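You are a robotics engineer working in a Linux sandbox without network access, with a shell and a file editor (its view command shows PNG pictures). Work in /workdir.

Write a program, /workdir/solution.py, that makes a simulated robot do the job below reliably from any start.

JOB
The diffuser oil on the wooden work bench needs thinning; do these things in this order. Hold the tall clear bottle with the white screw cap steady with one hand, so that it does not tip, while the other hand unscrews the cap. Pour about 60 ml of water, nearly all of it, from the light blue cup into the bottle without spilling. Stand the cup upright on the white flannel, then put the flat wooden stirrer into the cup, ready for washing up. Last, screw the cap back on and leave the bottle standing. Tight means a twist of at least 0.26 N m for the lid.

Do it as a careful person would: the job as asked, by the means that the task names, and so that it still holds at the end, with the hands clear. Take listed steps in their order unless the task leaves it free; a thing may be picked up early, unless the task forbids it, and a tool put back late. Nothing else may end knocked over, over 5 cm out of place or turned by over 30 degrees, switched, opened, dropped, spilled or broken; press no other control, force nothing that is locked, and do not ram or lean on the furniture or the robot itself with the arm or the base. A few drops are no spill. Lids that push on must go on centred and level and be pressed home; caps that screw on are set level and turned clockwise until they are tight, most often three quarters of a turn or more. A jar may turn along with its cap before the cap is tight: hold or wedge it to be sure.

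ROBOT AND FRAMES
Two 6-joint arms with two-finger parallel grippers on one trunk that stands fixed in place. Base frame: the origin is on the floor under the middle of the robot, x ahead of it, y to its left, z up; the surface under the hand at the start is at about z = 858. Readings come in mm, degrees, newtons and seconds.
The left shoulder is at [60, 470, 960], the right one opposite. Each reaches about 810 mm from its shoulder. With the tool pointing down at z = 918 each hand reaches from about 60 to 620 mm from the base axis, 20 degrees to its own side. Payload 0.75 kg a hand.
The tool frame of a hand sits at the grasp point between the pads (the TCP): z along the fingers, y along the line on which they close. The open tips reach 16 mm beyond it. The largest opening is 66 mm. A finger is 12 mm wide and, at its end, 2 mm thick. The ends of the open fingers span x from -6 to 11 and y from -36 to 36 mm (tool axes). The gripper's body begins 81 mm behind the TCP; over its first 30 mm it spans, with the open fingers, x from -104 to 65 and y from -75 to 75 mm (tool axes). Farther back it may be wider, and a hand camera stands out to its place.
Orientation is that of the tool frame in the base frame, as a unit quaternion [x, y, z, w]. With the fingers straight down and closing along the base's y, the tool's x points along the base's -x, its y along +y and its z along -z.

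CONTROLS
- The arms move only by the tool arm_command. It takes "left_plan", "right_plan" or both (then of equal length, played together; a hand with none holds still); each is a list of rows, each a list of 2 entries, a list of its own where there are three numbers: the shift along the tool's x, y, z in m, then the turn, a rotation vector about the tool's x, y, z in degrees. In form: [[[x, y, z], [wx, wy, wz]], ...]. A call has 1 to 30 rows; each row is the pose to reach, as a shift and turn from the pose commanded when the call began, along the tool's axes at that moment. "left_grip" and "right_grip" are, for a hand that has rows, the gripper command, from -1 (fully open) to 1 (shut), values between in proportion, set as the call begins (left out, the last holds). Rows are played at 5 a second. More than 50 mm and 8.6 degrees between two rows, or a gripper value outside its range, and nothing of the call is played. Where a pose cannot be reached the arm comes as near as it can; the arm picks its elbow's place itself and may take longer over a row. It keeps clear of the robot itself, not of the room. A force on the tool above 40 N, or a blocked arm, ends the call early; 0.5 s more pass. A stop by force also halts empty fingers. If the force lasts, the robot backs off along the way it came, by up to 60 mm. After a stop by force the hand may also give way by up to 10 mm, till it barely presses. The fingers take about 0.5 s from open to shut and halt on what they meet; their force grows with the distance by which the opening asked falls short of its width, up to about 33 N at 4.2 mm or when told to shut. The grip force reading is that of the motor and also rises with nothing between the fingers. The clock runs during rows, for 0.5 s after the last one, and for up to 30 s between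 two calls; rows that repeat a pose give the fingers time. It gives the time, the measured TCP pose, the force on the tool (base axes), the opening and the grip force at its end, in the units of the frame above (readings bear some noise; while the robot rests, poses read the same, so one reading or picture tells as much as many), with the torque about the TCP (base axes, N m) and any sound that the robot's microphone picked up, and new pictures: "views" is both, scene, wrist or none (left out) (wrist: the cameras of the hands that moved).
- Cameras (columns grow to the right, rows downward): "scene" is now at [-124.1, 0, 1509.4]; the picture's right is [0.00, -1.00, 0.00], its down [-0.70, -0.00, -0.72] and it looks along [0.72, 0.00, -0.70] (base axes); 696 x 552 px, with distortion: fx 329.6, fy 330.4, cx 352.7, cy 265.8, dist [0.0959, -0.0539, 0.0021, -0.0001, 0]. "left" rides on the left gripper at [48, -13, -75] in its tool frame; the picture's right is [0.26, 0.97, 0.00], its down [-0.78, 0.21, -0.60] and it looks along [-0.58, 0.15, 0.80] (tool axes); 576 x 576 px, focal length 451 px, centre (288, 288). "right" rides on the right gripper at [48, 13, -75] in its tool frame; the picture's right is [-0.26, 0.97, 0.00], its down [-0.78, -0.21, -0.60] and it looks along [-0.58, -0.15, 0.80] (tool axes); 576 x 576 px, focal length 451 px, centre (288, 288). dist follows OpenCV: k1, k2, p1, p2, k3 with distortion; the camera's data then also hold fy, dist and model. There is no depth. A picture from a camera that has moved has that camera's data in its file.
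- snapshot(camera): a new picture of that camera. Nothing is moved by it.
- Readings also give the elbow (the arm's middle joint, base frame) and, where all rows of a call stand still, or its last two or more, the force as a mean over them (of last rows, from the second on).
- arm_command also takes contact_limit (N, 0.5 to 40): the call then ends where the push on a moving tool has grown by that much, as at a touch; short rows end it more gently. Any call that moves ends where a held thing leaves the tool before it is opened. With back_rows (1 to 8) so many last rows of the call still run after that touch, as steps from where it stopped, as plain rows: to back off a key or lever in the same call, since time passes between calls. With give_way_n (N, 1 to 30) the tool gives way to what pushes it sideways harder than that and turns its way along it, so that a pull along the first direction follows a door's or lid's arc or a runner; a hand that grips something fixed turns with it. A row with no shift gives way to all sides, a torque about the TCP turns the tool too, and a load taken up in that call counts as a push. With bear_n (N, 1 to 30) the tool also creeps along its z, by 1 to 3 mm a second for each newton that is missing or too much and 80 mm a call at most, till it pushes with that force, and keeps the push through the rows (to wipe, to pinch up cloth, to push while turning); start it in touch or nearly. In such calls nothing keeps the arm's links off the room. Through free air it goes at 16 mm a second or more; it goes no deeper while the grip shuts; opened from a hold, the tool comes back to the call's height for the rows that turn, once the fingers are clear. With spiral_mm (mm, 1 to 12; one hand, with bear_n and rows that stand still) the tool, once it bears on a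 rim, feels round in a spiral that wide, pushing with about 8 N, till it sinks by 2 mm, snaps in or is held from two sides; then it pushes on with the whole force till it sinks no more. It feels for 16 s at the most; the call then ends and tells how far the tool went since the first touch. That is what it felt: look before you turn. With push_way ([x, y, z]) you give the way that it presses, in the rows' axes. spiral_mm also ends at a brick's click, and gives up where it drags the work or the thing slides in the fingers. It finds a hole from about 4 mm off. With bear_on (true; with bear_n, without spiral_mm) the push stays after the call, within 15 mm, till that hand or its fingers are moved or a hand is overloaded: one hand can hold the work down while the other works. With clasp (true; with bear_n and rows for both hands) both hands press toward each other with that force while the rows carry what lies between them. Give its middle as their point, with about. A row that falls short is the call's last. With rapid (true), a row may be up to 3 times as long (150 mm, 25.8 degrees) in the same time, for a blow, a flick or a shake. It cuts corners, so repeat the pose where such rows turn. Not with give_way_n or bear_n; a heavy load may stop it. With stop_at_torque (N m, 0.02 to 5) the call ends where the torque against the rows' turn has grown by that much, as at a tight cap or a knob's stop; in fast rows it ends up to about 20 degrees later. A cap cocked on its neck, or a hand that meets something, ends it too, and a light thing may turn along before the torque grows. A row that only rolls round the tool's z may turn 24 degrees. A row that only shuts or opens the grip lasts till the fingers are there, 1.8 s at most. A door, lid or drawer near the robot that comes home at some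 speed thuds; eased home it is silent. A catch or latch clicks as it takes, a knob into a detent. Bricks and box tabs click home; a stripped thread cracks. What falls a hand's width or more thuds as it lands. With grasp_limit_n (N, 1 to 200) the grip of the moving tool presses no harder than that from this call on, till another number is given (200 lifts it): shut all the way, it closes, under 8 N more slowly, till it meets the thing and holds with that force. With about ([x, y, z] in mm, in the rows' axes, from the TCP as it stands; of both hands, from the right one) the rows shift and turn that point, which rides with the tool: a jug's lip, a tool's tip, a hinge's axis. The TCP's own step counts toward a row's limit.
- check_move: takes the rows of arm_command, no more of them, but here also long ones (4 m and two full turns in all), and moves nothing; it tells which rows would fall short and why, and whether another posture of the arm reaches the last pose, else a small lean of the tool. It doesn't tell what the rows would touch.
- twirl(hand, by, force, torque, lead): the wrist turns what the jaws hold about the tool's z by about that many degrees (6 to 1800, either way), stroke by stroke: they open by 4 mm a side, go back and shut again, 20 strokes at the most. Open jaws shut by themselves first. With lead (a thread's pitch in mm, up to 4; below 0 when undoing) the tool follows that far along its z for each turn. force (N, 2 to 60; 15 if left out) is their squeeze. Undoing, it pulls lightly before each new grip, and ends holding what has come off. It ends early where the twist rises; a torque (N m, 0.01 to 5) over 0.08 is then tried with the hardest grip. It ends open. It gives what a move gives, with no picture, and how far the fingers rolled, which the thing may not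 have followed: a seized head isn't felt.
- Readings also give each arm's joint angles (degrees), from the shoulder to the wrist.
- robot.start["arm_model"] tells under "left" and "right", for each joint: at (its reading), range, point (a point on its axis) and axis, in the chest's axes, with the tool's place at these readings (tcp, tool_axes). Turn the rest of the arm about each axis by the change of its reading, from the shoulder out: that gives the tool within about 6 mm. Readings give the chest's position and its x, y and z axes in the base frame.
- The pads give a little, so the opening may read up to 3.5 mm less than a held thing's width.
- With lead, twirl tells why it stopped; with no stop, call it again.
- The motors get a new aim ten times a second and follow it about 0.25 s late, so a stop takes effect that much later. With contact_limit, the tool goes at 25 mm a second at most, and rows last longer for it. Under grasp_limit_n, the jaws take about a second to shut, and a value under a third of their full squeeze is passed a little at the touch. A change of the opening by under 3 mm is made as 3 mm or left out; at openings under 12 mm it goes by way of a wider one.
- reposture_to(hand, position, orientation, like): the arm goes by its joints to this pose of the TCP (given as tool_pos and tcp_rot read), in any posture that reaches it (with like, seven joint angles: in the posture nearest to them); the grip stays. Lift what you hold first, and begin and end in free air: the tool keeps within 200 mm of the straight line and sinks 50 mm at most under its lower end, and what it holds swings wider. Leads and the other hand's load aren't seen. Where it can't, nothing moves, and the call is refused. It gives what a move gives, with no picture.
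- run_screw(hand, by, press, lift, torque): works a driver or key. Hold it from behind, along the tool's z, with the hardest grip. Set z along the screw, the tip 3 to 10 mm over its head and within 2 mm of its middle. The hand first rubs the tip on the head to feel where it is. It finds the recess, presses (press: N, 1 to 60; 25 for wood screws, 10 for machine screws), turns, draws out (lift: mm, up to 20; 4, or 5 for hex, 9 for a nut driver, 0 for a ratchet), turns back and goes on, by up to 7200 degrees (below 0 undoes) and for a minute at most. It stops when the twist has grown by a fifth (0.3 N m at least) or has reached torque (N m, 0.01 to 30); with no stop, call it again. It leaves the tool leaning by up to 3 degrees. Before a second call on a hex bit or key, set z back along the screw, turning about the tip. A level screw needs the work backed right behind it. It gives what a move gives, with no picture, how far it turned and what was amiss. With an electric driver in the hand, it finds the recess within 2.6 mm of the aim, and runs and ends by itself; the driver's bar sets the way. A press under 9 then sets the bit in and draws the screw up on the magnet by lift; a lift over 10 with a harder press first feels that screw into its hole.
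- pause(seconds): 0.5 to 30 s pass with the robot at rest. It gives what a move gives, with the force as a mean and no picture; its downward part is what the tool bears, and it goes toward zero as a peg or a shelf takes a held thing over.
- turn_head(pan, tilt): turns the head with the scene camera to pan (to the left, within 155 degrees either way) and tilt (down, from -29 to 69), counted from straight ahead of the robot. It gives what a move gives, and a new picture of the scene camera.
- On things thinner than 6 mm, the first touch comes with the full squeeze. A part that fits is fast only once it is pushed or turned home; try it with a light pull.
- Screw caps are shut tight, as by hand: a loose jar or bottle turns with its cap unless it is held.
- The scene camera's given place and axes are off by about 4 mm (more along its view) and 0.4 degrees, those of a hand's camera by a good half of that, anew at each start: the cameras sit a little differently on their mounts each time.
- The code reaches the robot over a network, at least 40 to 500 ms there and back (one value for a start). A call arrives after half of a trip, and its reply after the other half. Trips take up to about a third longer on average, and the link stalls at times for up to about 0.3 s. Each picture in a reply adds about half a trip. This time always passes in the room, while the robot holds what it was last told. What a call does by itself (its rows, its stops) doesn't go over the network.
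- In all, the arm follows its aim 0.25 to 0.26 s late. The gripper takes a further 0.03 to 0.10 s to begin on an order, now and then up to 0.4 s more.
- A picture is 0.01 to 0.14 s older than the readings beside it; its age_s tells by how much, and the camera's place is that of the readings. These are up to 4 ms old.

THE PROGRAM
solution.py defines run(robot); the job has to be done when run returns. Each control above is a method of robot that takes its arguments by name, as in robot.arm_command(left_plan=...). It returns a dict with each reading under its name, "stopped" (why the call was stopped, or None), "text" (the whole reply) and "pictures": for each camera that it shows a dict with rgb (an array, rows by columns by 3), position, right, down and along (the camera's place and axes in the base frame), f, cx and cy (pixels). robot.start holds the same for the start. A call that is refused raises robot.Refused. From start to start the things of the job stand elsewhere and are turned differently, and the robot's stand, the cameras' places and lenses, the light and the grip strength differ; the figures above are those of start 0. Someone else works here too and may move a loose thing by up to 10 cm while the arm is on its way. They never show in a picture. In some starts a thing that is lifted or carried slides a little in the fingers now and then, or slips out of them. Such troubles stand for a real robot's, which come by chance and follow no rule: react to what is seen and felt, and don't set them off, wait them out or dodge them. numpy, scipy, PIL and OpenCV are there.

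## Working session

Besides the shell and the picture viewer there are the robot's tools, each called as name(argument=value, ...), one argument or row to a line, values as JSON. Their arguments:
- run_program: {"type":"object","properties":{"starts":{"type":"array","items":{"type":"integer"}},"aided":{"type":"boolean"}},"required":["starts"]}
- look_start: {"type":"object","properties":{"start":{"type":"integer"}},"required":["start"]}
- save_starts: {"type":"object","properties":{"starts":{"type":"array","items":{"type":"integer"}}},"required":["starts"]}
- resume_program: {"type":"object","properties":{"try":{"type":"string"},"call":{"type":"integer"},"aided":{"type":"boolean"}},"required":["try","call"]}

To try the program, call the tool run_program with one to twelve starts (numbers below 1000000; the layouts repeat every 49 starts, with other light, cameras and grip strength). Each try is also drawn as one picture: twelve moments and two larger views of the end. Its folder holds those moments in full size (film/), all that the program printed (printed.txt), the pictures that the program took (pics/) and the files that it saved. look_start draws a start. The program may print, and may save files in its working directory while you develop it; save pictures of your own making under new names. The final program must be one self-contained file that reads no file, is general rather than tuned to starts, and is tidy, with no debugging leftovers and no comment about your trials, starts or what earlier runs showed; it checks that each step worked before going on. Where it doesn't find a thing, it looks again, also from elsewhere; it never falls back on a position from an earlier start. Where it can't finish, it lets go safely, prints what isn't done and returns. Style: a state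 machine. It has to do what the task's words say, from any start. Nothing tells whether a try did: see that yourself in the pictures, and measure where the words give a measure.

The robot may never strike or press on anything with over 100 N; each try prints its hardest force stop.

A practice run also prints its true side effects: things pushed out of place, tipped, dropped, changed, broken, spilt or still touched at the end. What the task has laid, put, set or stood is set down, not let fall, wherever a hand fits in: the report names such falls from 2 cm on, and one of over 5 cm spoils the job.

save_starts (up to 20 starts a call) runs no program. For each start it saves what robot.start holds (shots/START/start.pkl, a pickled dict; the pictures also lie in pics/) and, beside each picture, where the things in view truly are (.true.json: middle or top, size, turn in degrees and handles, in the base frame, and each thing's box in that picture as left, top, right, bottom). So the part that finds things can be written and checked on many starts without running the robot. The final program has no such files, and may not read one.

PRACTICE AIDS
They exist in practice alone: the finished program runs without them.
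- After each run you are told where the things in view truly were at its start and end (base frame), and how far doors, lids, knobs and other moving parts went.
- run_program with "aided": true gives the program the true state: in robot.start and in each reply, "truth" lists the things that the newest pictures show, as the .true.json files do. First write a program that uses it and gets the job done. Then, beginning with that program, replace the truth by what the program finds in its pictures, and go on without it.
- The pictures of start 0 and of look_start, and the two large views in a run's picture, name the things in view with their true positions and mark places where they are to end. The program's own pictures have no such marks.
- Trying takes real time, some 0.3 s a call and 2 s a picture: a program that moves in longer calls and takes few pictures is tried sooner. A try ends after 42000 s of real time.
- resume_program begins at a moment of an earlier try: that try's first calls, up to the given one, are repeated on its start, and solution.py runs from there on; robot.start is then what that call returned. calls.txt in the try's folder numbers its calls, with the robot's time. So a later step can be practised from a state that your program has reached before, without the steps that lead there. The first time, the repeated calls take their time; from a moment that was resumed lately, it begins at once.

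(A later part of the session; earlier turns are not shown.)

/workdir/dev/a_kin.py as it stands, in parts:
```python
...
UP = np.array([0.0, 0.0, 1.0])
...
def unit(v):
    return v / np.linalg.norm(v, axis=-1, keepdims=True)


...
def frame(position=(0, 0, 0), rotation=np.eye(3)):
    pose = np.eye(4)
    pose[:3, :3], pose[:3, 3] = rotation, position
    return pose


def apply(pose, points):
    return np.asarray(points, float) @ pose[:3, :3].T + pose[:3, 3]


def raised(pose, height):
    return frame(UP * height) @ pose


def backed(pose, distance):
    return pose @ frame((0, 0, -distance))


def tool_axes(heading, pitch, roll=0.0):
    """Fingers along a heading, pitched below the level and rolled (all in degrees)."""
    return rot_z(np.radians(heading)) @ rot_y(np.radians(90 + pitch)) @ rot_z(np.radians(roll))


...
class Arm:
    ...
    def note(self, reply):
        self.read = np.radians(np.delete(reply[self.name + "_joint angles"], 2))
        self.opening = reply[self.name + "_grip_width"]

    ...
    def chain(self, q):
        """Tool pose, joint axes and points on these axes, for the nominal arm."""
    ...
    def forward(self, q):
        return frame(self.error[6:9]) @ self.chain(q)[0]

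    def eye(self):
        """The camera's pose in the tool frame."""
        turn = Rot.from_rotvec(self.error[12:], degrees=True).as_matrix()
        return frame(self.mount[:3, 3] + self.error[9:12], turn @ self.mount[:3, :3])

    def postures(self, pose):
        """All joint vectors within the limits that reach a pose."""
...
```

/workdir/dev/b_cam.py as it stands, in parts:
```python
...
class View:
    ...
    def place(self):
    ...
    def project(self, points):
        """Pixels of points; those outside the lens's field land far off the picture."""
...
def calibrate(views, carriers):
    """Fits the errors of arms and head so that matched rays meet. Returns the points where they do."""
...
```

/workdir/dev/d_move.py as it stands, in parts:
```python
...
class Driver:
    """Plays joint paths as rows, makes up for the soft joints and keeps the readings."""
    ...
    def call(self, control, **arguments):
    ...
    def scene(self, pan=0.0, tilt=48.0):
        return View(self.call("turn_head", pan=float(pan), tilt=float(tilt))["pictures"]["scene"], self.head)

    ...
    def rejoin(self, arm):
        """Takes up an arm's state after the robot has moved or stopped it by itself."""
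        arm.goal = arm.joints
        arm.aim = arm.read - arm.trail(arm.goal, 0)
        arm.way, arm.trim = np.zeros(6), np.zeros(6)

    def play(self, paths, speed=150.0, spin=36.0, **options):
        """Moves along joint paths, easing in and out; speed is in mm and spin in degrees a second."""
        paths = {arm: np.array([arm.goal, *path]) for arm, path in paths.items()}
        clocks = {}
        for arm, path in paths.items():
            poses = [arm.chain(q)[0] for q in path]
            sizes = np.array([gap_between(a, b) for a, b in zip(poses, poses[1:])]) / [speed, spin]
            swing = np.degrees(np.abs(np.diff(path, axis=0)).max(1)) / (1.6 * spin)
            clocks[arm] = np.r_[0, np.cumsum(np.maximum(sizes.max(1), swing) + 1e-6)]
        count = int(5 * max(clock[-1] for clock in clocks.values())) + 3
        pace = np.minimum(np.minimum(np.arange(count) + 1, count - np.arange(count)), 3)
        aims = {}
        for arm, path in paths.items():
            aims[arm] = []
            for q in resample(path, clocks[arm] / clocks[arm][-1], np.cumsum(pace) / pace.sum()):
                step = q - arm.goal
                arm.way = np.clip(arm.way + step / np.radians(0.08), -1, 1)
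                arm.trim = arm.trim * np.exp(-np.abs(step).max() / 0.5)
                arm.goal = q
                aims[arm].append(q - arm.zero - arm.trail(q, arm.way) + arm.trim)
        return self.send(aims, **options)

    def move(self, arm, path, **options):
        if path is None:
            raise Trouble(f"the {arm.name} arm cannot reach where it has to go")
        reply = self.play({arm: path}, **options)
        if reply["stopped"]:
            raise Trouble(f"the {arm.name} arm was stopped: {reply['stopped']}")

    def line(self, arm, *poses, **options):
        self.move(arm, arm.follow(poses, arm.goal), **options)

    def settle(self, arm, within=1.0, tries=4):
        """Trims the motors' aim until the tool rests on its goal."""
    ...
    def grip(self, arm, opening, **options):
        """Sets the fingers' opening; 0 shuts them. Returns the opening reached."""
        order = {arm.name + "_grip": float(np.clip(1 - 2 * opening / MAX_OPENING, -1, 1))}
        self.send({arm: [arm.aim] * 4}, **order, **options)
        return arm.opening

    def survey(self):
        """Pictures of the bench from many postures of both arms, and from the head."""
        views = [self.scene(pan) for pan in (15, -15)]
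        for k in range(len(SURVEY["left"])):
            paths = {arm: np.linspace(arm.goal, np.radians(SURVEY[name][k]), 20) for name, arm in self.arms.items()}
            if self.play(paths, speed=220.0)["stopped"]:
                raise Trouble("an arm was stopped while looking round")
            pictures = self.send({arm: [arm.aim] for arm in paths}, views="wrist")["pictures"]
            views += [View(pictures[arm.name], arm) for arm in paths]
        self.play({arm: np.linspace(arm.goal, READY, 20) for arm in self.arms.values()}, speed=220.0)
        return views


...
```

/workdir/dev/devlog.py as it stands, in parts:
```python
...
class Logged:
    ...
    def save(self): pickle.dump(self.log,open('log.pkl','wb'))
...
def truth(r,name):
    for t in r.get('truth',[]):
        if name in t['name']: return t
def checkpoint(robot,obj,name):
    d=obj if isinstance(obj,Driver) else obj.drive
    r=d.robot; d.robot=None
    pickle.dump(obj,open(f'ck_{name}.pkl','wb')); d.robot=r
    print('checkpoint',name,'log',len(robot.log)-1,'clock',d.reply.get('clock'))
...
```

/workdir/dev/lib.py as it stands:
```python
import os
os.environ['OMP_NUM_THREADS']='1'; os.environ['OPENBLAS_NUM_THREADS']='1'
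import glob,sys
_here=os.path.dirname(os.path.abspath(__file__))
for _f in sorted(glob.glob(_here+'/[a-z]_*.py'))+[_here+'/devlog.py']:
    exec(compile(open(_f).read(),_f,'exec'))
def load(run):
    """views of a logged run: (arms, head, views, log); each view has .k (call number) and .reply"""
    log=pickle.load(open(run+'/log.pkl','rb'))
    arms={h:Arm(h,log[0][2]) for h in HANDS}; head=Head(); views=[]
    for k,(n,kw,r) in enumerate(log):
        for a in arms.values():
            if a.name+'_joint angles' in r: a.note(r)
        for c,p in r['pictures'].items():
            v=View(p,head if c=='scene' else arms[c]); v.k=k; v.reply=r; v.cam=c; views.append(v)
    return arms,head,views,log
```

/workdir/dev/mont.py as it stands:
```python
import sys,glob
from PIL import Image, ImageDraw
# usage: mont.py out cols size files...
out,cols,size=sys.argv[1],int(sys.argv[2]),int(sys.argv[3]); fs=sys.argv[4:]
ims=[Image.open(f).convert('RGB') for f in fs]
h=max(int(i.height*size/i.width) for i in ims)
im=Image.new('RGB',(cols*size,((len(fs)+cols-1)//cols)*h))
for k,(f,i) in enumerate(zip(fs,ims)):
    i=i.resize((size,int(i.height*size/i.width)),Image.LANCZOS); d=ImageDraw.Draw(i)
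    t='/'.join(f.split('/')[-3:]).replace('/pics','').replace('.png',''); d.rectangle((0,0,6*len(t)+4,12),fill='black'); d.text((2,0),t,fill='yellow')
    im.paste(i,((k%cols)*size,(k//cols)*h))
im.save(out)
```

View /workdir/m.png

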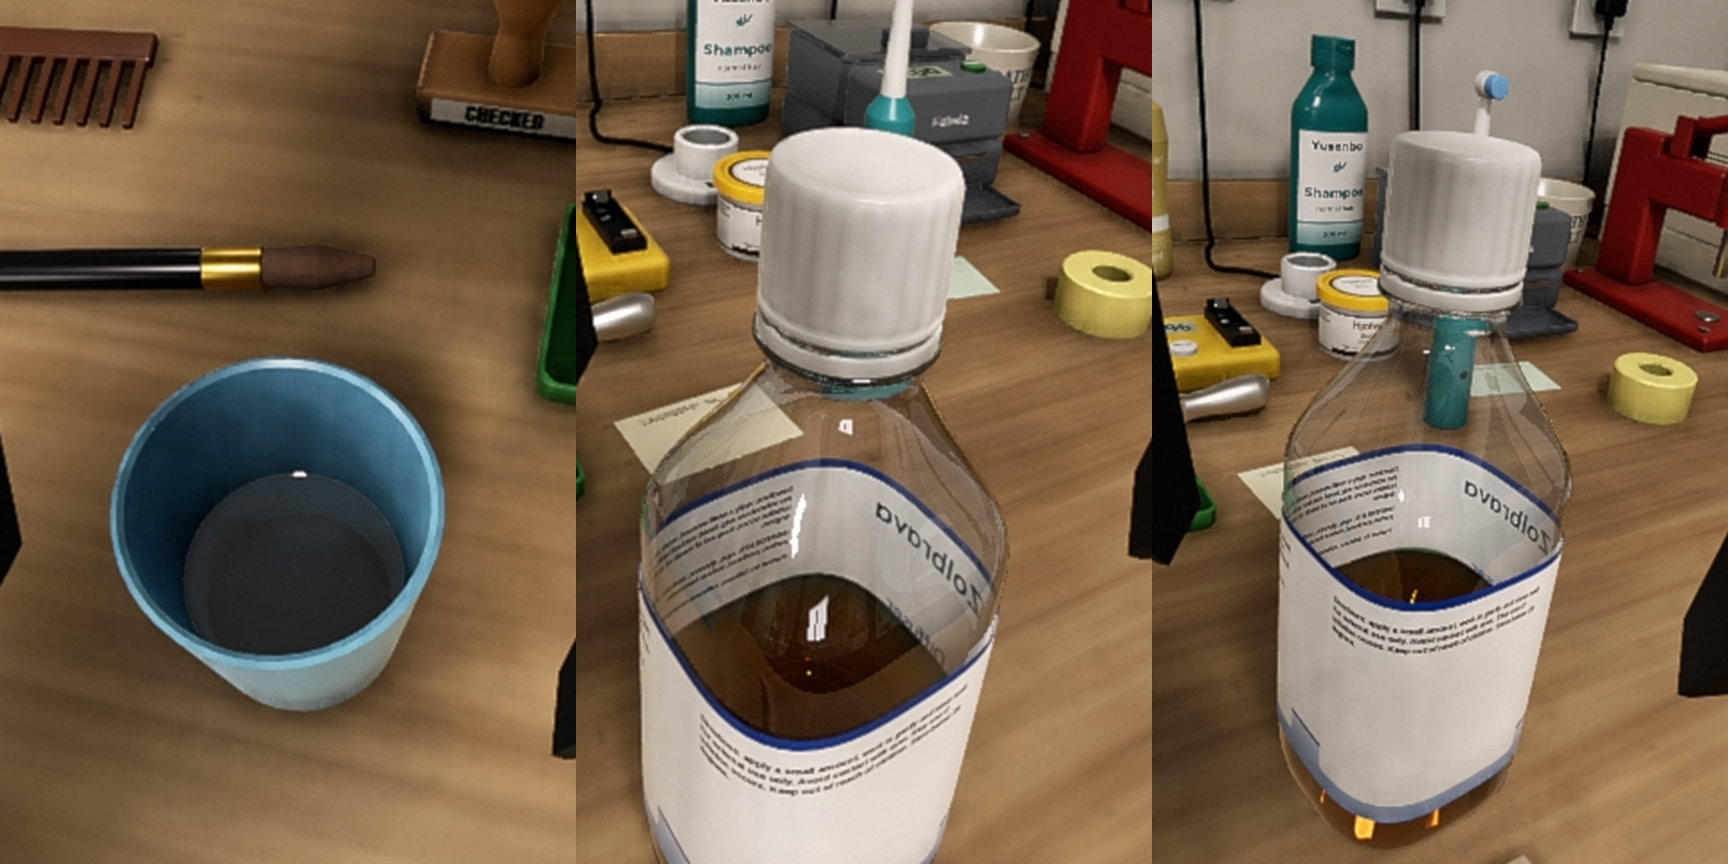

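```bash
cd /workdir/dev && cat > c_see.py <<'E'
# ---------------------------------------------------------------- seeing the things

def ring(radius, z, count=40):
    a = np.linspace(0, 2 * np.pi, count, endpoint=False)
    return np.c_[radius * np.cos(a), radius * np.sin(a), np.full(count, float(z))]


def ramp(x, low, high):
    return np.clip((x - low) / (high - low), 0, 1)


def sample(image, pixels):
    """Values of an image at pixels; NaN outside it."""
    flat = pixels.reshape(-1, pixels.shape[-2], 2).astype(np.float32)
    values = cv2.remap(image, flat, None, cv2.INTER_LINEAR, borderValue=[np.nan] * 4)
    return values.reshape(pixels.shape[:-1] + image.shape[2:])


WOOD = np.array([176.0, 138.0, 95.0])


def balance(views, bench):
    """Gives each camera the colour gains under which the bench has its usual colour."""
    patch = np.stack(np.meshgrid(np.arange(370.0, 560, 5), np.arange(-450.0, 550, 5), bench), -1)[:, :, 0]
    for carrier in {view.carrier for view in views}:
        colours = np.concatenate([sample(v.rgb.astype(np.float32), v.project(patch)).reshape(-1, 3)
                                  for v in views if v.carrier is carrier])
        colours = colours[colours.max(1) > 50]
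        tint = np.median(colours / np.maximum(colours[:, 1:2], 1), 0)
        carrier.gains = (WOOD / (tint * np.median(colours[:, 1]))).astype(np.float32)


FINGER = np.array([[-6.5, -0.5, 16.5], [6.5, -0.5, 16.5], [-6.5, 2.5, 16.5], [6.5, 2.5, 16.5],
                   [-19, -0.5, -60], [24, -0.5, -52], [-19, 31, -60], [24, 27, -52]])


def finger_mask(view):
    """Where a hand camera sees its own fingers."""
    mask = np.zeros(view.rgb.shape[:2], np.uint8)
    if view.on_hand:
        for side in (1, -1):
            corners = view.project(apply(view.tool, (FINGER + [0, view.opening / 2, 0]) * [1, side, 1]))
            cv2.fillConvexPoly(mask, cv2.convexHull(corners.astype(np.int32)), 1)
        dark = cv2.GaussianBlur(view.rgb.max(2), (0, 0), 1) < 45
        mask = cv2.dilate(mask | (dark & cv2.dilate(mask, np.ones((61, 61)))), np.ones((7, 7)))
    return mask > 0


def tints(view):
    """Balanced brightness, and the logarithms of red and of blue over green; NaN on the fingers."""
    rgb = cv2.GaussianBlur(view.rgb.astype(np.float32), (0, 0), 0.6) * view.carrier.gains + 6
    rgb[finger_mask(view)] = np.nan
    return rgb[..., 1], np.log(rgb[..., 0] / rgb[..., 1]), np.log(rgb[..., 2] / rgb[..., 1])


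def light_blue(view):
    _, red, blue = tints(view)
    return ramp(blue - red, -0.2, 0.25) * ramp(blue, -0.2, -0.02)


def white(view):
    level, red, blue = tints(view)
    return ramp(level * np.exp(np.minimum(np.minimum(red, blue), 0) - 1.5 * np.hypot(red, blue)), 20, 190)


def outline(view, points, spacing):
    """Samples on the outline of a convex body: weights on its points, and outward normals in the picture."""
    pixels = view.project(points)
    hull = cv2.convexHull(pixels.astype(np.float32), returnPoints=False).ravel()
    after = np.roll(hull, -1)
    edges = pixels[after] - pixels[hull]
    lengths = np.linalg.norm(edges, axis=1) + 1e-9
    ends = np.cumsum(lengths)
    marks = np.linspace(0, ends[-1], int(np.clip(ends[-1] / spacing, 30, 300)), endpoint=False)
    edge = np.searchsorted(ends, marks)
    weights = np.zeros((len(marks), len(points)))
    weights[np.arange(len(marks)), hull[edge]] = (ends[edge] - marks) / lengths[edge]
    weights[np.arange(len(marks)), after[edge]] += 1 - weights.sum(1)
    return weights, edges[edge, ::-1] * [1, -1] / lengths[edge, None]


def fit_outline(views, shade, body, guess, spread, reaches=(9, 6, 4, 2.5, 1.5, 1.5)):
    """Moves a convex body, body(values, view), until its outline lies on the edge of its shade in all views.

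    The reaches are in mm. Returns the values, and for each view the share of the visible outline that fits.
    """
    images = [shade(view).astype(np.float32) for view in views]
    guess, spread = np.array(guess, float), np.array(spread, float)
    values = guess.copy()
    for reach in reaches:
        slopes, misses, shares = [np.diag(1 / spread)], [(guess - values) / spread], []
        for view, image in zip(views, images):
            points = body(values, view)
            weights, normals = outline(view, points, 4)
            pixels = view.project(weights @ points)
            span = max(1.5, reach * view.focal[0] / np.linalg.norm(points.mean(0) - view.origin))
            steps = np.arange(-int(2 * span) - 4, int(2 * span) + 5) / 2
            profiles = sample(image, pixels[:, None] + steps[:, None] * normals[:, None])
            drops = ndimage.correlate1d(profiles, np.array([1, 2, 3, 2, 0, -2, -3, -2, -1]) / 8, axis=1)[:, 4:-4]
            steps, seen = steps[4:-4], np.isfinite(drops[:, drops.shape[1] // 2])
            drops = np.nan_to_num(drops)
            best = (drops * (1 - 0.4 * (steps / span) ** 2)).argmax(1)
            miss, strength = steps[best], ramp(drops[np.arange(len(best)), best], 0.04, 0.2) * seen
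            shares.append(np.sum(strength * (np.abs(miss) < max(1.1, 0.7 * span))) / max(seen.sum(), 15))
            trust = np.sqrt(strength / (1 + (2.5 * miss / span) ** 2)) / 2
            nudged = [view.project(weights @ body(values + 0.01 * e, view)) for e in np.eye(len(values))]
            slopes.append((np.sum((np.array(nudged) - pixels) * normals, 2) * trust).T / 0.01)
            misses.append(miss * trust)
        values = values + np.linalg.lstsq(np.concatenate(slopes), np.concatenate(misses), rcond=None)[0]
    return values, np.array(shares)


E
cat >> lib.py <<'E'
from PIL import Image
def prep(run):
    arms,head,views,log=load(run); cs=[*arms.values(),head]
    if os.path.exists(run+'/cal.pkl'):
        errs,X=pickle.load(open(run+'/cal.pkl','rb'))
        for c,e in zip(cs,errs): c.error=e
    else:
        X=calibrate(views[3:23],cs); pickle.dump(([c.error for c in cs],X),open(run+'/cal.pkl','wb'))
    for v in views: v.place()
    balance(views[3:23],860.)
    return arms,head,views,log,X
def crop(v,pts,size=384,img=None,hull=True,pad=1.4):
    px=v.project(pts); c=(px.min(0)+px.max(0))/2; r=max(20,(px.max(0)-px.min(0)).max()/2*pad)
    if r>288: c=np.array([288,288.]); r=288
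    s=size/(2*r); M=np.array([[s,0,size/2-s*c[0]],[0,s,size/2-s*c[1]]])
    if img is None: img=v.rgb
    elif img.ndim==2: img=np.repeat((np.nan_to_num(img,nan=.3)*255).astype(np.uint8)[...,None],3,2)
    o=cv2.warpAffine(img,M,(size,size),flags=cv2.INTER_CUBIC)
    if hull: px=v.project(outline(v,pts,6)[0]@pts)
    for p in px*s+M[:,2]: cv2.circle(o,(int(round(p[0])),int(round(p[1]))),1,(255,0,0),-1)
    return o
def sheet(ims,cols,name='../m.png'):
    ims=list(ims)+[np.zeros_like(ims[0])]*(-len(ims)%cols)
    Image.fromarray(np.vstack([np.hstack(ims[i:i+cols]) for i in range(0,len(ims),cols)])).save(name)
E
cat > test1.py <<'E'
from lib import *
np.set_printoptions(precision=2)
arms,head,views,log,X=prep('../runs/007_start5')
print([c.gains for c in [*arms.values(),head]]); print(np.histogram(X[X[:,0]<800,2],np.arange(846,872,2))[0])
def vis(p): return [v for v in views[3:] if (abs(v.project(np.array(p))-288)<250).all()]
cup=lambda x,v: np.r_[ring(x[3],x[2]),ring(x[5],x[4])]+[x[0],x[1],0]
V=vis([455,384,900]); x,sh=fit_outline(V,light_blue,cup,[455,384,942,32,858,27],[20]*6); print(x,sh)
ims=[crop(v,cup(x,v)) for v in V[-3:]]+[crop(V[0],cup(x,V[0]))]
cap=lambda x,v: np.r_[ring(x[3]-2,x[2]),ring(x[3],x[2]-2.5),ring(x[5],x[4])]+[x[0],x[1],0]
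V=vis([371,190,1058]); x,sh=fit_outline(V,white,cap,[371,190,1073,19,1037,19],[20]*6); print(x,sh)
ims+=[crop(v,cap(x,v)) for v in V[-2:]]+[crop(V[-1],cap(x,0),img=white(V[-1])),crop(V[0],cap(x,0))]
sheet(ims,4)
# side profile of the bottle
v=V[-1]; d=unit(np.r_[x[:2]-v.origin[:2],0]); s=np.cross(d,UP)
P=np.r_[x[:2],856]+np.arange(-60,60,.25)[None,:,None]*s+np.arange(225,33,-.25)[:,None,None]*UP
o=np.nan_to_num(sample(v.rgb.astype(np.float32),v.project(P))).astype(np.uint8)
for z in range(40,225,10): cv2.putText(o,str(z),(0,(225-z)*4+4),0,.4,(255,255,0)); o[(225-z)*4,::40]=(255,0,0); o[(225-z)*4+1,::40]=(255,0,0);o[(225-z)*4,1::40]=(255,0,0)
Image.fromarray(np.hstack([np.array(Image.open('../m.png')),o])).save('../m.png')
E
python3 test1.py
```

```text
[array([1.39, 1.46, 1.54], dtype=float32), array([1.39, 1.36, 1.36], dtype=float32), array([1.27, 1.29, 1.33], dtype=float32)]
[  6  14  24  43 125 247 194 327 611  97  39  32]
[454.75 385.7  943.62  32.77 857.95  27.26] [1.   0.97 0.95 0.46 0.   1.   0.96 0.73 0.82 1.   1.   0.93 0.99]
[ 371.2   191.   1075.5    18.28 1038.88   19.14] [0.9  1.   0.59 0.89 0.67 0.82 0.74 0.   0.85 0.8  0.95 1.   0.86 0.69]
```

View /workdir/m.png

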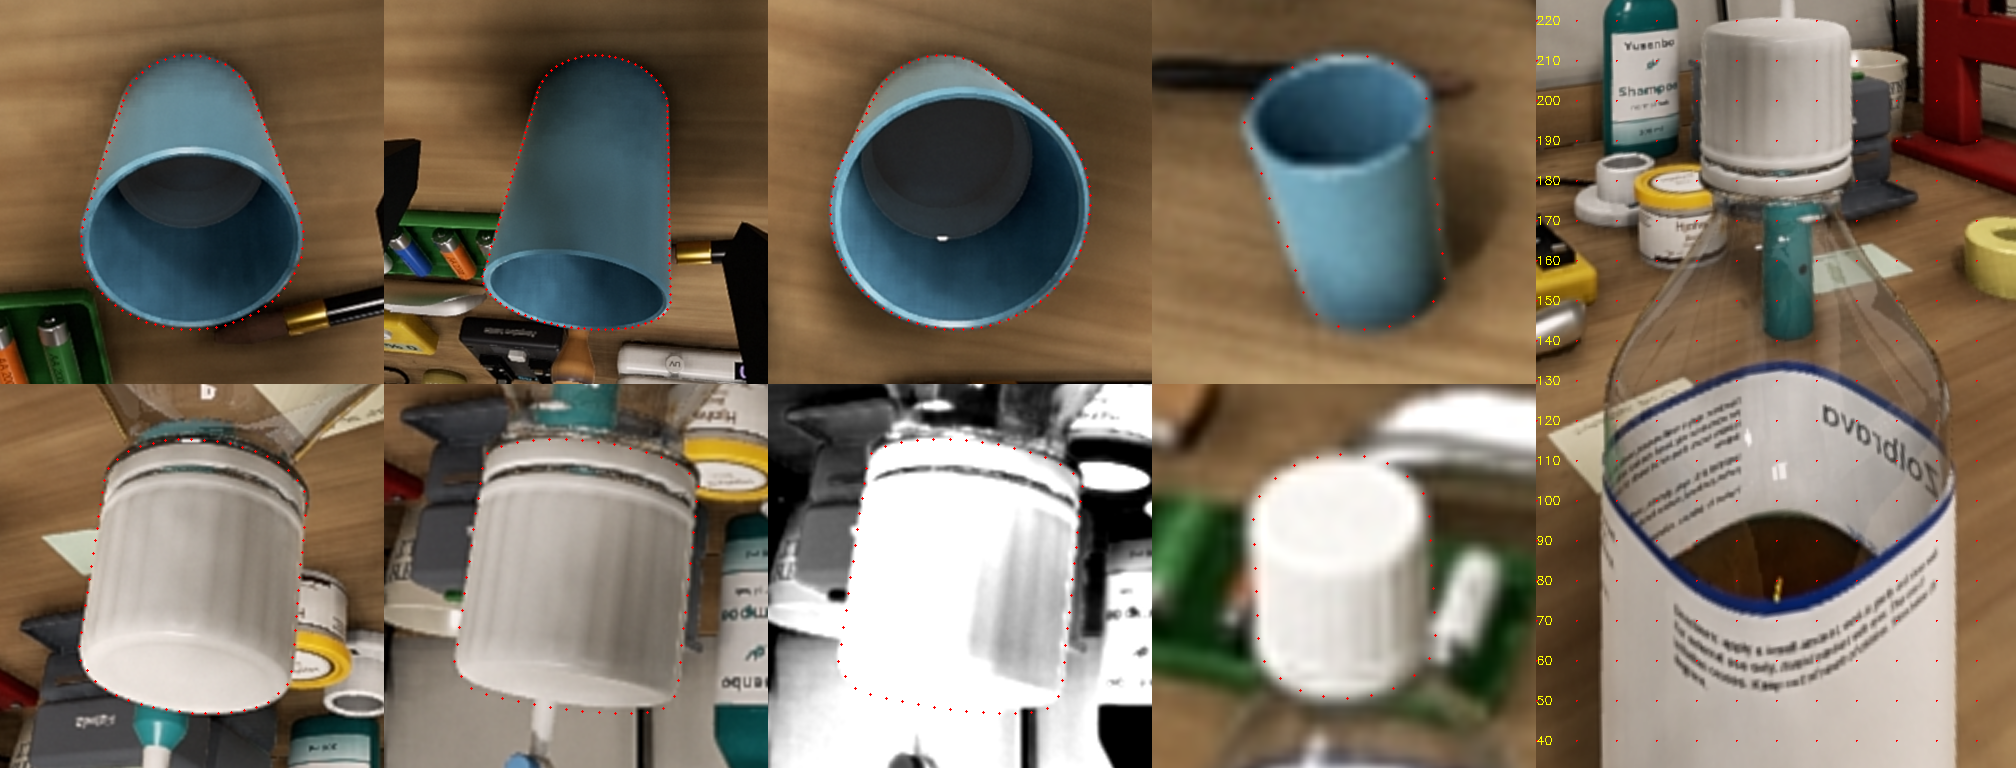

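```bash
cd /workdir/dev && python3 - <<'E'
s=open('d_move.py').read()
s=s.replace('''    def play(self, paths''','''    def anchor(self, arm):
        """In free air: commands the present aim outright, so that later rows start from a known pose."""
        pose = arm.chain(arm.aim)[0]
        self.call("reposture_to", hand=arm.name, position=pose[:3, 3].tolist(),
                  orientation=Rot.from_matrix(pose[:3, :3]).as_quat().tolist(),
                  like=np.insert(np.degrees(arm.aim), 2, 0).tolist())
        arm.trim = np.zeros(6)

    def play(self, paths''').replace('''        views = [self.scene(pan) for pan in (15, -15)]
''','''        views = [self.scene(pan) for pan in (15, -15)]
        for arm in self.arms.values():
            self.anchor(arm)
''')
open('d_move.py','w').write(s)
E
cat >> devlog.py <<'E'
def after_survey(robot,run):
    log=pickle.load(open(f'/workdir/runs/{run}/log.pkl','rb')); st=robot.start; robot.start=log[0][2]
    d=Driver(robot); robot.start=st
    for c,e in zip([*d.arms.values(),d.head],pickle.load(open(f'/workdir/runs/{run}/cal.pkl','rb'))[0]): c.error=e
    for a in d.arms.values(): a.note(st); d.rejoin(a); d.anchor(a)
    return d
def brief(r):
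    return ' | '.join(l for l in r['text'].split('\n') if not any(k in l for k in ('tool_pos','tcp_rot','joint angles','elbow','chest','head pan','allow a turn')))
def tr(d,*names):
    return '; '.join('%s %s y%s t%s'%(n,t['centre'],t.get('yaw'),t.get('tilt')) for n in names for t in [truth(d.reply,n)] if t)
E
cat > exp5.py <<'E'
def run(robot):
    robot=Logged(robot)
    try:
        d=after_survey(robot,'007_start5'); L,R=d.arms.values()
        b=np.array([371.2,191,858.])
        def go(a,P):
            q=min(a.postures(P),key=lambda s:abs(s-a.goal).sum()+10*(s[4]<0)); print(np.degrees(q))
            d.move(a,np.linspace(a.goal,q,20)); d.settle(a)
        H=backed(frame(b+UP*168,tool_axes(50,5,180)),4)
        go(R,raised(backed(H,80),60)); d.line(R,backed(H,70)); d.view(R); d.line(R,H,speed=50); d.settle(R); d.view(R)
        d.grip(R,0); print(brief(d.reply),R.pose[:3,3]-H[:3,3],tr(d,'bottle','lid')); d.view(R)
        C=frame(b+UP*207,tool_axes(-42,90))
        go(L,raised(C,45)); d.grip(L,54); d.line(L,C,speed=50); d.settle(L); d.view(R); d.view(L)
        checkpoint(robot,d,'a')
        r=d.call('twirl',hand='left',by=-900,force=30,lead=-3,torque=1.0); print(brief(r),L.pose[:3,3]-C[:3,3],tr(d,'bottle','lid'),np.degrees(L.joints)); d.rejoin(L); d.view(R)
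        d.line(L,raised(L.pose,40),speed=30); print(brief(d.reply),tr(d,'bottle','lid')); d.view(R); d.view(L); d.scene(15)
        checkpoint(robot,d,'b')
    finally: robot.save()
E
cat a_kin.py b_cam.py c_see.py d_move.py devlog.py exp5.py > ../solution.py
python3 - <<'E'
from lib import *
arms,head,views,log=load('../runs/006_start5'); L,R=arms.values()
b=np.array([371.2,191,858.])
for az in (40,50,80,90):
  H=backed(frame(b+UP*168,tool_axes(az,5,180)),4)
  for P in (raised(backed(H,80),60),backed(H,70),H): print(az,*np.degrees(R.postures(P)))
E
```

```text
40 [  78.8   29.5   76.1 -101.3   39.6  -71.4] [ 78.8  29.5  76.1  78.7 -39.6 108.6]
40 [  78.1   35.2   78.5 -111.    41.2  -59.1] [ 78.1  35.2  78.5  69.  -41.2 120.9]
40 [  73.6   47.8   56.4 -102.2   34.4  -72.1] [ 73.6  47.8  56.4  77.8 -34.4 107.9]
50 [  73.7   24.6   84.2 -117.9   27.   -57.1] [ 73.7  24.6  84.2  62.1 -27.  122.9]
50 [  73.3   30.9   86.2 -130.8   31.3  -42.5] [ 73.3  30.9  86.2  49.2 -31.3 137.5]
50 [  70.3   43.9   63.7 -120.    23.5  -56. ] [ 70.3  43.9  63.7  60.  -23.5 124. ]
80 [ 55.6  24.8  84.  116.9  27.5  57.9] [  55.6   24.8   84.   -63.1  -27.5 -122.1]
80 [ 56.1  31.   86.  129.8  31.7  43.4] [  56.1   31.    86.   -50.2  -31.7 -136.6]
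80 [ 59.1  44.   63.5 119.   24.   56.9] [  59.1   44.    63.5  -61.   -24.  -123.1]
90 [ 50.6  29.8  75.6 100.8  40.1  71.9] [  50.6   29.8   75.6  -79.2  -40.1 -108.1]
90 [ 51.3  35.5  78.  110.3  41.6  59.7] [  51.3   35.5   78.   -69.7  -41.6 -120.3]
90 [ 55.8  48.   56.  101.6  34.9  72.6] [  55.8   48.    56.   -78.4  -34.9 -107.4]
```

resume_program(
  try="007_start5",
  call=22,
  aided=true,
)

```text
start 5: the program crashed; ended at 97 s after 26 calls; force stops 0; side effects: scent oil is still touched; picture: runs/008_start5/film.png
truly, at the start (base frame, mm): diffuser oil bottle middle [371.0, 190.0, 963.0], turned 6.0 degrees; soaking beaker middle [455.0, 384.0, 899.0], turned -44.0 degrees; face flannel middle [366.0, -175.0, 859.0], its own corners [[288.0, -92.0, 859.0], [283.0, -249.0, 859.0], [440.0, -257.0, 859.0], [445.0, -99.0, 859.0]], 100% lying open; wooden stirrer middle [304.0, 262.0, 859.0], turned -90.0 degrees; lid middle [371.0, 190.0, 1058.0], turned 6.0 degrees; stud press lever middle [602.0, -303.0, 1084.0], turned to -0.0 degrees (shut 0.0, open 32.0); make-up brush middle [554.0, 459.0, 863.0], turned -78.0 degrees; spare brush head middle [549.0, 584.0, 864.0], turned -100.0 degrees; leather tab middle [538.0, -343.0, 861.0], turned -102.0 degrees; rechargeable battery middle [569.0, 311.0, 867.0], turned -90.0 degrees; hot towel cabinet door middle [697.0, -549.0, 987.0], turned to 0.0 degrees (shut 0.0, open 88.0); sponge middle [627.0, -403.0, 873.0]; stud press ram middle [668.0, -304.0, 973.0], slid to 0.0 (shut 0.0, open 37.0); leather tab middle [538.0, -243.0, 861.0], turned -82.0 degrees
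truly, at the end (base frame, mm): diffuser oil bottle middle [371.0, 191.0, 963.0], turned 6.0 degrees; soaking beaker middle [455.0, 384.0, 899.0], turned -44.0 degrees; face flannel middle [366.0, -175.0, 859.0], its own corners [[288.0, -92.0, 859.0], [283.0, -249.0, 859.0], [440.0, -257.0, 859.0], [445.0, -99.0, 859.0]], 100% lying open; wooden stirrer middle [304.0, 262.0, 859.0], turned -90.0 degrees; lid middle [371.0, 191.0, 1058.0], turned 6.0 degrees; rechargeable battery middle [569.0, 221.0, 867.0], turned -90.0 degrees; laundry tag middle [559.0, 137.0, 857.0], turned -85.0 degrees; battery tray middle [569.0, 267.0, 862.0], turned -90.0 degrees; rechargeable battery middle [569.0, 283.0, 867.0], turned -90.0 degrees; electric toothbrush power button middle [583.0, 27.0, 956.0], slid to -0.0 (shut 0.0, open 3.0); rechargeable battery middle [569.0, 311.0, 867.0], turned -90.0 degrees; electric toothbrush middle [598.0, 27.0, 964.0], turned -90.0 degrees; salt scoop middle [646.0, 206.0, 871.0], turned -90.0 degrees; laundry stamp middle [649.0, 356.0, 895.0], turned -90.0 degrees; battery tester test button middle [704.0, 169.0, 882.0], slid to -0.0 (shut 0.0, open 3.0); make-up brush middle [554.0, 459.0, 863.0], turned -78.0 degrees
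truly, parts that move: stud press lever turns from 0 (shut) to 32 (open) degrees: -0 at the start, -0 to -0 on the way, -0 at the end; hot towel cabinet door turns from 0 (shut) to 88 (open) degrees: 0 at the start, 0 to 0 on the way, 0 at the end; stud press ram slides from 0 (shut) to 37 (open) mm: 0 at the start, 0 to 0 on the way, 0 at the end; hot towel cabinet switch slides from 0 (shut) to 14 (open) mm: 0 at the start, 0 to 0 on the way, 0 at the end; battery tester test button slides from 0 (shut) to 3 (open) mm: -0 at the start, -0 to -0 on the way, -0 at the end; label printer print button slides from 0 (shut) to 3 (open) mm: -0 at the start, -0 to -0 on the way, -0 at the end; label printer roll cover turns from 0 (shut) to 100 (open) degrees: -0 at the start, -0 to -0 on the way, -0 at the end; battery charger switch slides from 0 (shut) to 14 (open) mm: 0 at the start, 0 to 0 on the way, 0 at the end
[  73.3   25.2   83.4 -118.    26.5  -57.2]
clock: 80.9 | left_force: [4.2, 1.4, 4.4] | left_mean force: [3.23, 1.54, 4.13] | left_moment: [-0.06, 0.33, -0.05] | left_grip_width: 65.9 | left_grip_force: 0.1 | right_force: [-4.7, -9.7, 2.2] | right_mean force: [-6.43, -13.82, 2.23] | right_moment: [0.1, -0.17, -0.15] | right_grip_width: 35.1 | right_grip_force: 32.2 [0.5 0.7 0.6] bottle [371.0, 191.0, 963.0] y6.0 t0; lid [371.0, 191.0, 1058.0] y6.0 t0
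[ 41.6  12.9  63.5   0.  103.7  -0.4]
Traceback (most recent call last):
  File "solution.py", line 641, in run
    checkpoint(robot,d,'a')
    ~~~~~~~~~~^^^^^^^^^^^^^
  File "solution.py", line 605, in checkpoint
    pickle.dump(obj,open(f'ck_{name}.pkl','wb')); d.robot=r
    ~~~~~~~~~~~^^^^^^^^^^^^^^^^^^^^^^^^^^^^^^^^^
_pickle.PicklingError: Can't pickle <class '<run_path>.Driver'>: import of module '<run_path>' failed
```

```bash
cd /workdir/dev && python3 - <<'E'
s=open('devlog.py').read()
a=s.index('def checkpoint'); b=s.index('def after_survey')
s=s[:a]+'''class _P(pickle.Pickler):
    def persistent_id(self,o):
        if isinstance(o,Logged): return 'ROBOT'
        n=getattr(o,'__name__',None) if callable(o) else None
        if n and globals().get(n) is o and o.__module__==Logged.__module__: return n
class _U(pickle.Unpickler):
    def persistent_load(self,n): return self.robot if n=='ROBOT' else globals()[n]
def checkpoint(robot,obj,name):
    with open(f'ck_{name}.pkl','wb') as f: _P(f).dump(obj)
    print('[ck',name,len(robot.log)-1,']',end=' ')
def restore(robot,path):
    u=_U(open('/workdir/runs/'+path,'rb')); u.robot=robot
    return u.load()
'''+s[b:]
open('devlog.py','w').write(s)
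E
cat a_kin.py b_cam.py c_see.py d_move.py devlog.py exp5.py > ../solution.py; tail -30 ../runs/008_start5/calls.txt | tr '\n' ';'
```

```text
19 50.3 s arm_command;20 56.7 s arm_command;21 57.6 s arm_command;22 61.5 s arm_command;23 62.4 s reposture_to;24 63.2 s reposture_to;25 67.4 s arm_command;26 71.6 s arm_command;27 72.6 s arm_command;28 73.6 s arm_command;29 75.3 s arm_command;30 75.4 s snapshot;31 78.1 s arm_command;32 79.1 s arm_command;33 79.2 s snapshot;34 80.9 s arm_command;35 81.1 s snapshot;36 84.6 s arm_command;37 85.6 s arm_command;38 86.6 s arm_command;39 87.6 s arm_command;40 88.7 s arm_command;41 90.3 s arm_command;42 92.3 s arm_command;43 93.3 s arm_command;44 94.3 s arm_command;45 95.4 s arm_command;46 96.4 s arm_command;47 96.5 s snapshot;48 96.7 s snapshot;
```

resume_program(
  try="007_start5",
  call=22,
  aided=true,
)

```text
start 5: the program crashed; ended at 147 s after 30 calls; force stops 0; side effects: scent oil is still touched; picture: runs/009_start5/film.png
truly, at the start (base frame, mm): diffuser oil bottle middle [371.0, 190.0, 963.0], turned 6.0 degrees; soaking beaker middle [455.0, 384.0, 899.0], turned -44.0 degrees; face flannel middle [366.0, -175.0, 859.0], its own corners [[288.0, -92.0, 859.0], [283.0, -249.0, 859.0], [440.0, -257.0, 859.0], [445.0, -99.0, 859.0]], 100% lying open; wooden stirrer middle [304.0, 262.0, 859.0], turned -90.0 degrees; lid middle [371.0, 190.0, 1058.0], turned 6.0 degrees; stud press lever middle [602.0, -303.0, 1084.0], turned to -0.0 degrees (shut 0.0, open 32.0); make-up brush middle [554.0, 459.0, 863.0], turned -78.0 degrees; spare brush head middle [549.0, 584.0, 864.0], turned -100.0 degrees; leather tab middle [538.0, -343.0, 861.0], turned -102.0 degrees; rechargeable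 battery middle [569.0, 311.0, 867.0], turned -90.0 degrees; hot towel cabinet door middle [697.0, -549.0, 987.0], turned to 0.0 degrees (shut 0.0, open 88.0); sponge middle [627.0, -403.0, 873.0]; stud press ram middle [668.0, -304.0, 973.0], slid to 0.0 (shut 0.0, open 37.0); leather tab middle [538.0, -243.0, 861.0], turned -82.0 degrees
truly, at the end (base frame, mm): diffuser oil bottle middle [371.0, 190.0, 963.0], turned 8.0 degrees; soaking beaker middle [455.0, 384.0, 899.0], turned -44.0 degrees; face flannel middle [366.0, -175.0, 859.0], its own corners [[288.0, -92.0, 859.0], [283.0, -249.0, 859.0], [440.0, -257.0, 859.0], [445.0, -99.0, 859.0]], 100% lying open; wooden stirrer middle [304.0, 262.0, 859.0], turned -90.0 degrees; lid middle [370.0, 190.0, 1060.0], turned 156.0 degrees; laundry tag middle [559.0, 137.0, 857.0], turned -85.0 degrees; rechargeable battery middle [569.0, 251.0, 867.0], turned -90.0 degrees; battery tray middle [569.0, 267.0, 862.0], turned -90.0 degrees; rechargeable battery middle [569.0, 283.0, 867.0], turned -90.0 degrees; electric toothbrush power button middle [583.0, 27.0, 956.0], slid to -0.0 (shut 0.0, open 3.0); rechargeable battery middle [569.0, 311.0, 867.0], turned -90.0 degrees; electric toothbrush middle [598.0, 27.0, 964.0], turned -90.0 degrees; salt scoop middle [646.0, 206.0, 871.0], turned -90.0 degrees; laundry stamp middle [649.0, 356.0, 895.0], turned -90.0 degrees; battery tester test button middle [704.0, 169.0, 882.0], slid to -0.0 (shut 0.0, open 3.0); make-up brush middle [554.0, 459.0, 863.0], turned -78.0 degrees
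truly, parts that move: stud press lever turns from 0 (shut) to 32 (open) degrees: -0 at the start, -0 to -0 on the way, -0 at the end; hot towel cabinet door turns from 0 (shut) to 88 (open) degrees: 0 at the start, 0 to 0 on the way, 0 at the end; stud press ram slides from 0 (shut) to 37 (open) mm: 0 at the start, 0 to 0 on the way, 0 at the end; label printer print button slides from 0 (shut) to 3 (open) mm: -0 at the start, -0 to -0 on the way, -0 at the end; electric toothbrush power button slides from 0 (shut) to 3 (open) mm: -0 at the start, -0 to -0 on the way, -0 at the end; battery tester test button slides from 0 (shut) to 3 (open) mm: -0 at the start, -0 to -0 on the way, -0 at the end
[  73.3   25.2   83.4 -118.    26.5  -57.2]
clock: 82.7 | left_force: [3.3, 2.6, 4.2] | left_mean force: [3.59, 1.54, 3.9] | left_moment: [-0.04, 0.28, -0.1] | left_grip_width: 65.9 | left_grip_force: 0.0 | right_force: [1.6, 7.7, -7.4] | right_mean force: [1.56, 6.47, -4.93] | right_moment: [0.15, -0.21, -0.29] | right_grip_width: 33.1 | right_grip_force: 31.6 [0.9 0.2 3.6] bottle [371.0, 190.0, 963.0] y6.0 t0; lid [371.0, 190.0, 1058.0] y6.0 t0
[ 41.6  12.9  63.5   0.  103.7  -0.4]
[ck a 28 ] clock: 146.7 | left_force: [-10.0, 8.0, -11.9] | left_moment: [-0.25, -0.29, 0.07] | left_grip_width: 65.5 | left_grip_force: 0.1 | right_force: [-2.8, -4.3, -0.9] | right_moment: [0.18, -0.11, -0.26] | right_grip_width: 32.8 | right_grip_force: 30.6 | stopped: the force on the tool changed by as much as was asked; the commanded pose is now the measured one | fingers rolled: -151.0 | strokes: 3 [-1.9  3.9 45.5] bottle [371.0, 190.0, 963.0] y8.0 t1; lid [370.0, 190.0, 1060.0] y156.0 t1 [ 41.3  10.8  66.3   0.1 101.4 174.4]
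Traceback (most recent call last):
  File "solution.py", line 640, in run
    d.line(L,raised(L.pose,40),speed=30); print(brief(d.reply),tr(d,'bottle','lid')); d.view(R); d.view(L); d.scene(15)
    ~~~~~~^^^^^^^^^^^^^^^^^^^^^^^^^^^^^^
  File "solution.py", line 550, in line
    self.move(arm, arm.follow(poses, arm.goal), **options)
    ~~~~~~~~~^^^^^^^^^^^^^^^^^^^^^^^^^^^^^^^^^^^^^^^^^^^^^
  File "solution.py", line 544, in move
    raise Trouble(f"the {arm.name} arm cannot reach where it has to go")
<run_path>.Trouble: the left arm cannot reach where it has to go
```

```bash
cd /workdir && ls runs/009_start5/pics/*.png runs/009_start5/film | tr '\n' ' '; python3 dev/mont.py m.png 3 520 $(ls runs/009_start5/pics/*.png | tail -6)
```

```text
runs/009_start5/pics/043_right.png runs/009_start5/pics/049_right.png runs/009_start5/pics/051_right.png runs/009_start5/pics/066_right.png runs/009_start5/pics/067_left.png runs/009_start5/pics/070_right.png  runs/009_start5/film: 00_58s.png 01_63s.png 02_63s.png 03_71s.png 04_78s.png 05_86s.png 06_86s.png 07_92s.png 08_97s.png 09_147s.png 10_147s.png 11_147s.png 
```

View /workdir/m.png

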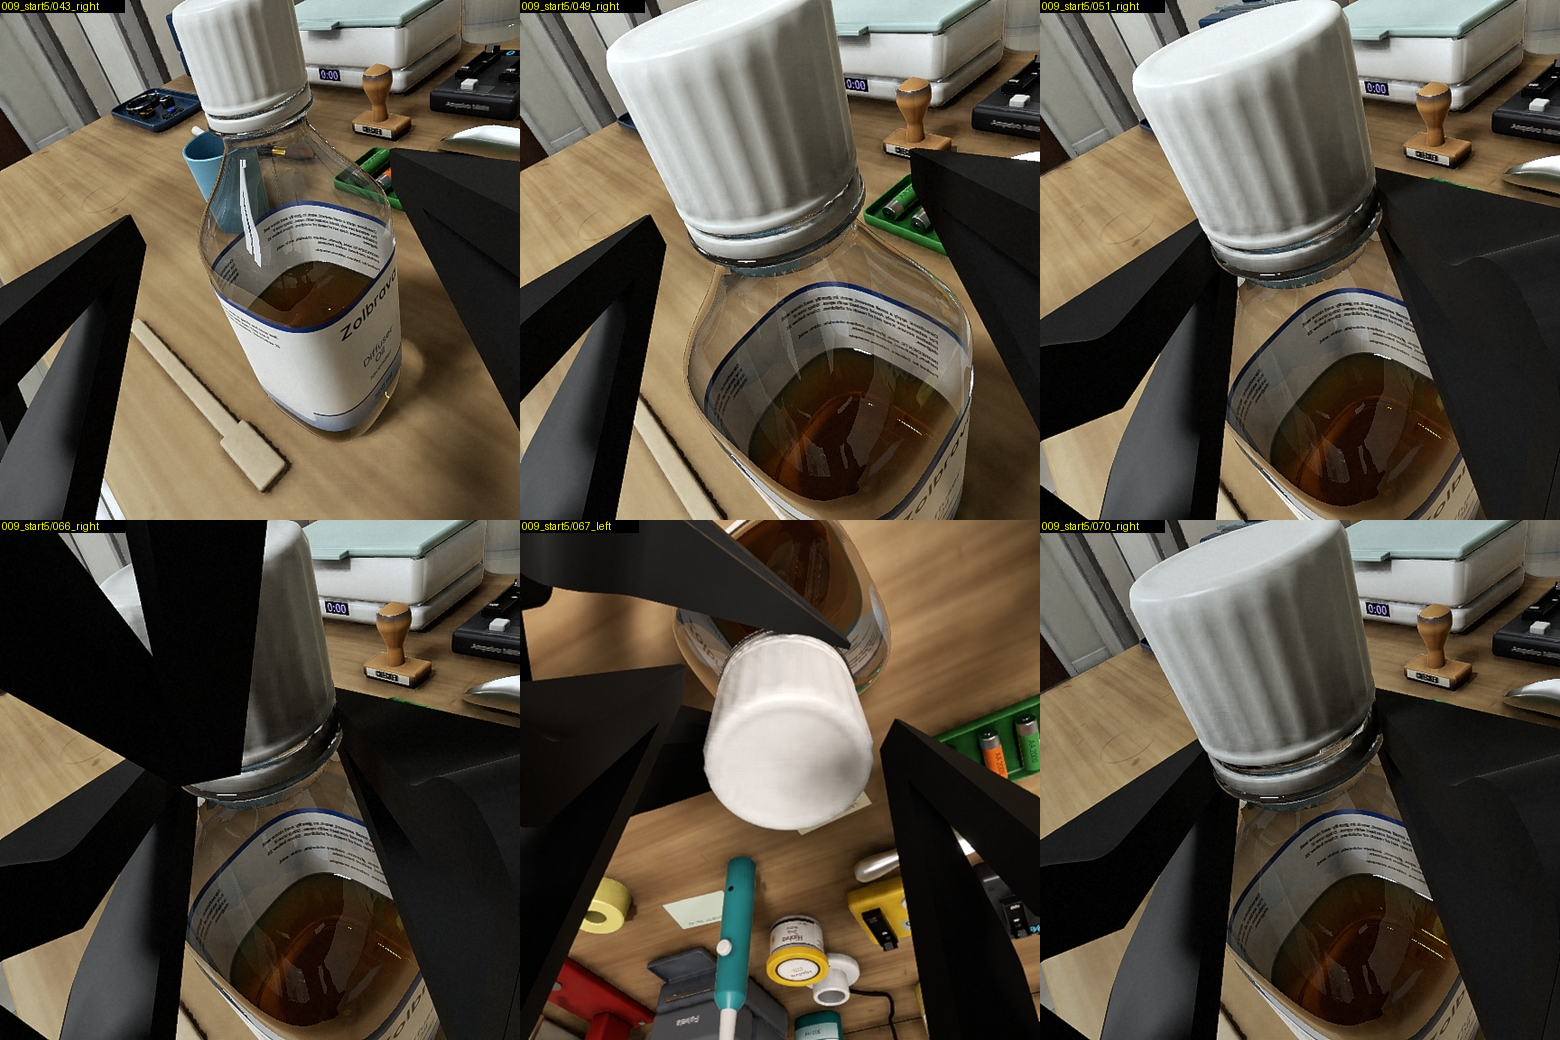

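```bash
cd /workdir/dev && cat > exp6.py <<'E'
def run(robot):
    robot=Logged(robot)
    try:
        d=restore(robot,'009_start5/ck_a.pkl'); L,R=d.arms.values()
        b=np.array([371.2,191,858.])
        def C(a,z=207): return frame(b+UP*z,tool_axes(-42+a,90))
        def st(s): r=d.reply; print(s,'Mz %.2f/%.2f Fz %.0f w %.1f'%(r['left_moment'][2],r['right_moment'][2],r['left_force'][2],L.opening),L.pose[:3,3]-b,'lag %.1f'%np.degrees(L.goal-L.joints)[5],tr(d,'lid')[4:],truth(r,'bottle')['yaw'],truth(r,'bottle')['centre'][2])
        z=207
        for k in range(2):
            d.line(L,C(-150,z)); d.settle(L); d.grip(L,0); st('grip')
            for a in range(-90,151,60):
                z+=0.6
                d.line(L,C(a,z)); st(a)
            if k==0: d.grip(L,54); d.line(L,C(0,z))
        d.line(L,C(150,z+10),speed=20); st('up'); d.view(R)
        d.line(L,C(150,z+45),speed=30); st('up'); d.view(R); d.view(L)
        d.line(L,C(0,z+45)); d.view(R)
        checkpoint(robot,d,'b')
        P=frame([330,420,858+207-186.5+2],tool_axes(-10,90))
        d.line(L,raised(P,230),raised(P,30)); d.settle(L); d.view(R); d.scene(15); d.line(L,P,speed=25); d.settle(L); st('down'); d.grip(L,60); d.line(L,raised(P,60)); d.view(L); st('put')
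        H=R.forward(R.goal); d.grip(R,66); d.line(R,backed(H,70),raised(backed(H,110),110),speed=60); d.view(R); st('off')
        d.line(L,raised(P,200))
        checkpoint(robot,d,'c')
    finally: robot.save()
E
cat a_kin.py b_cam.py c_see.py d_move.py devlog.py exp6.py > ../solution.py
```

```text
(no output)
```

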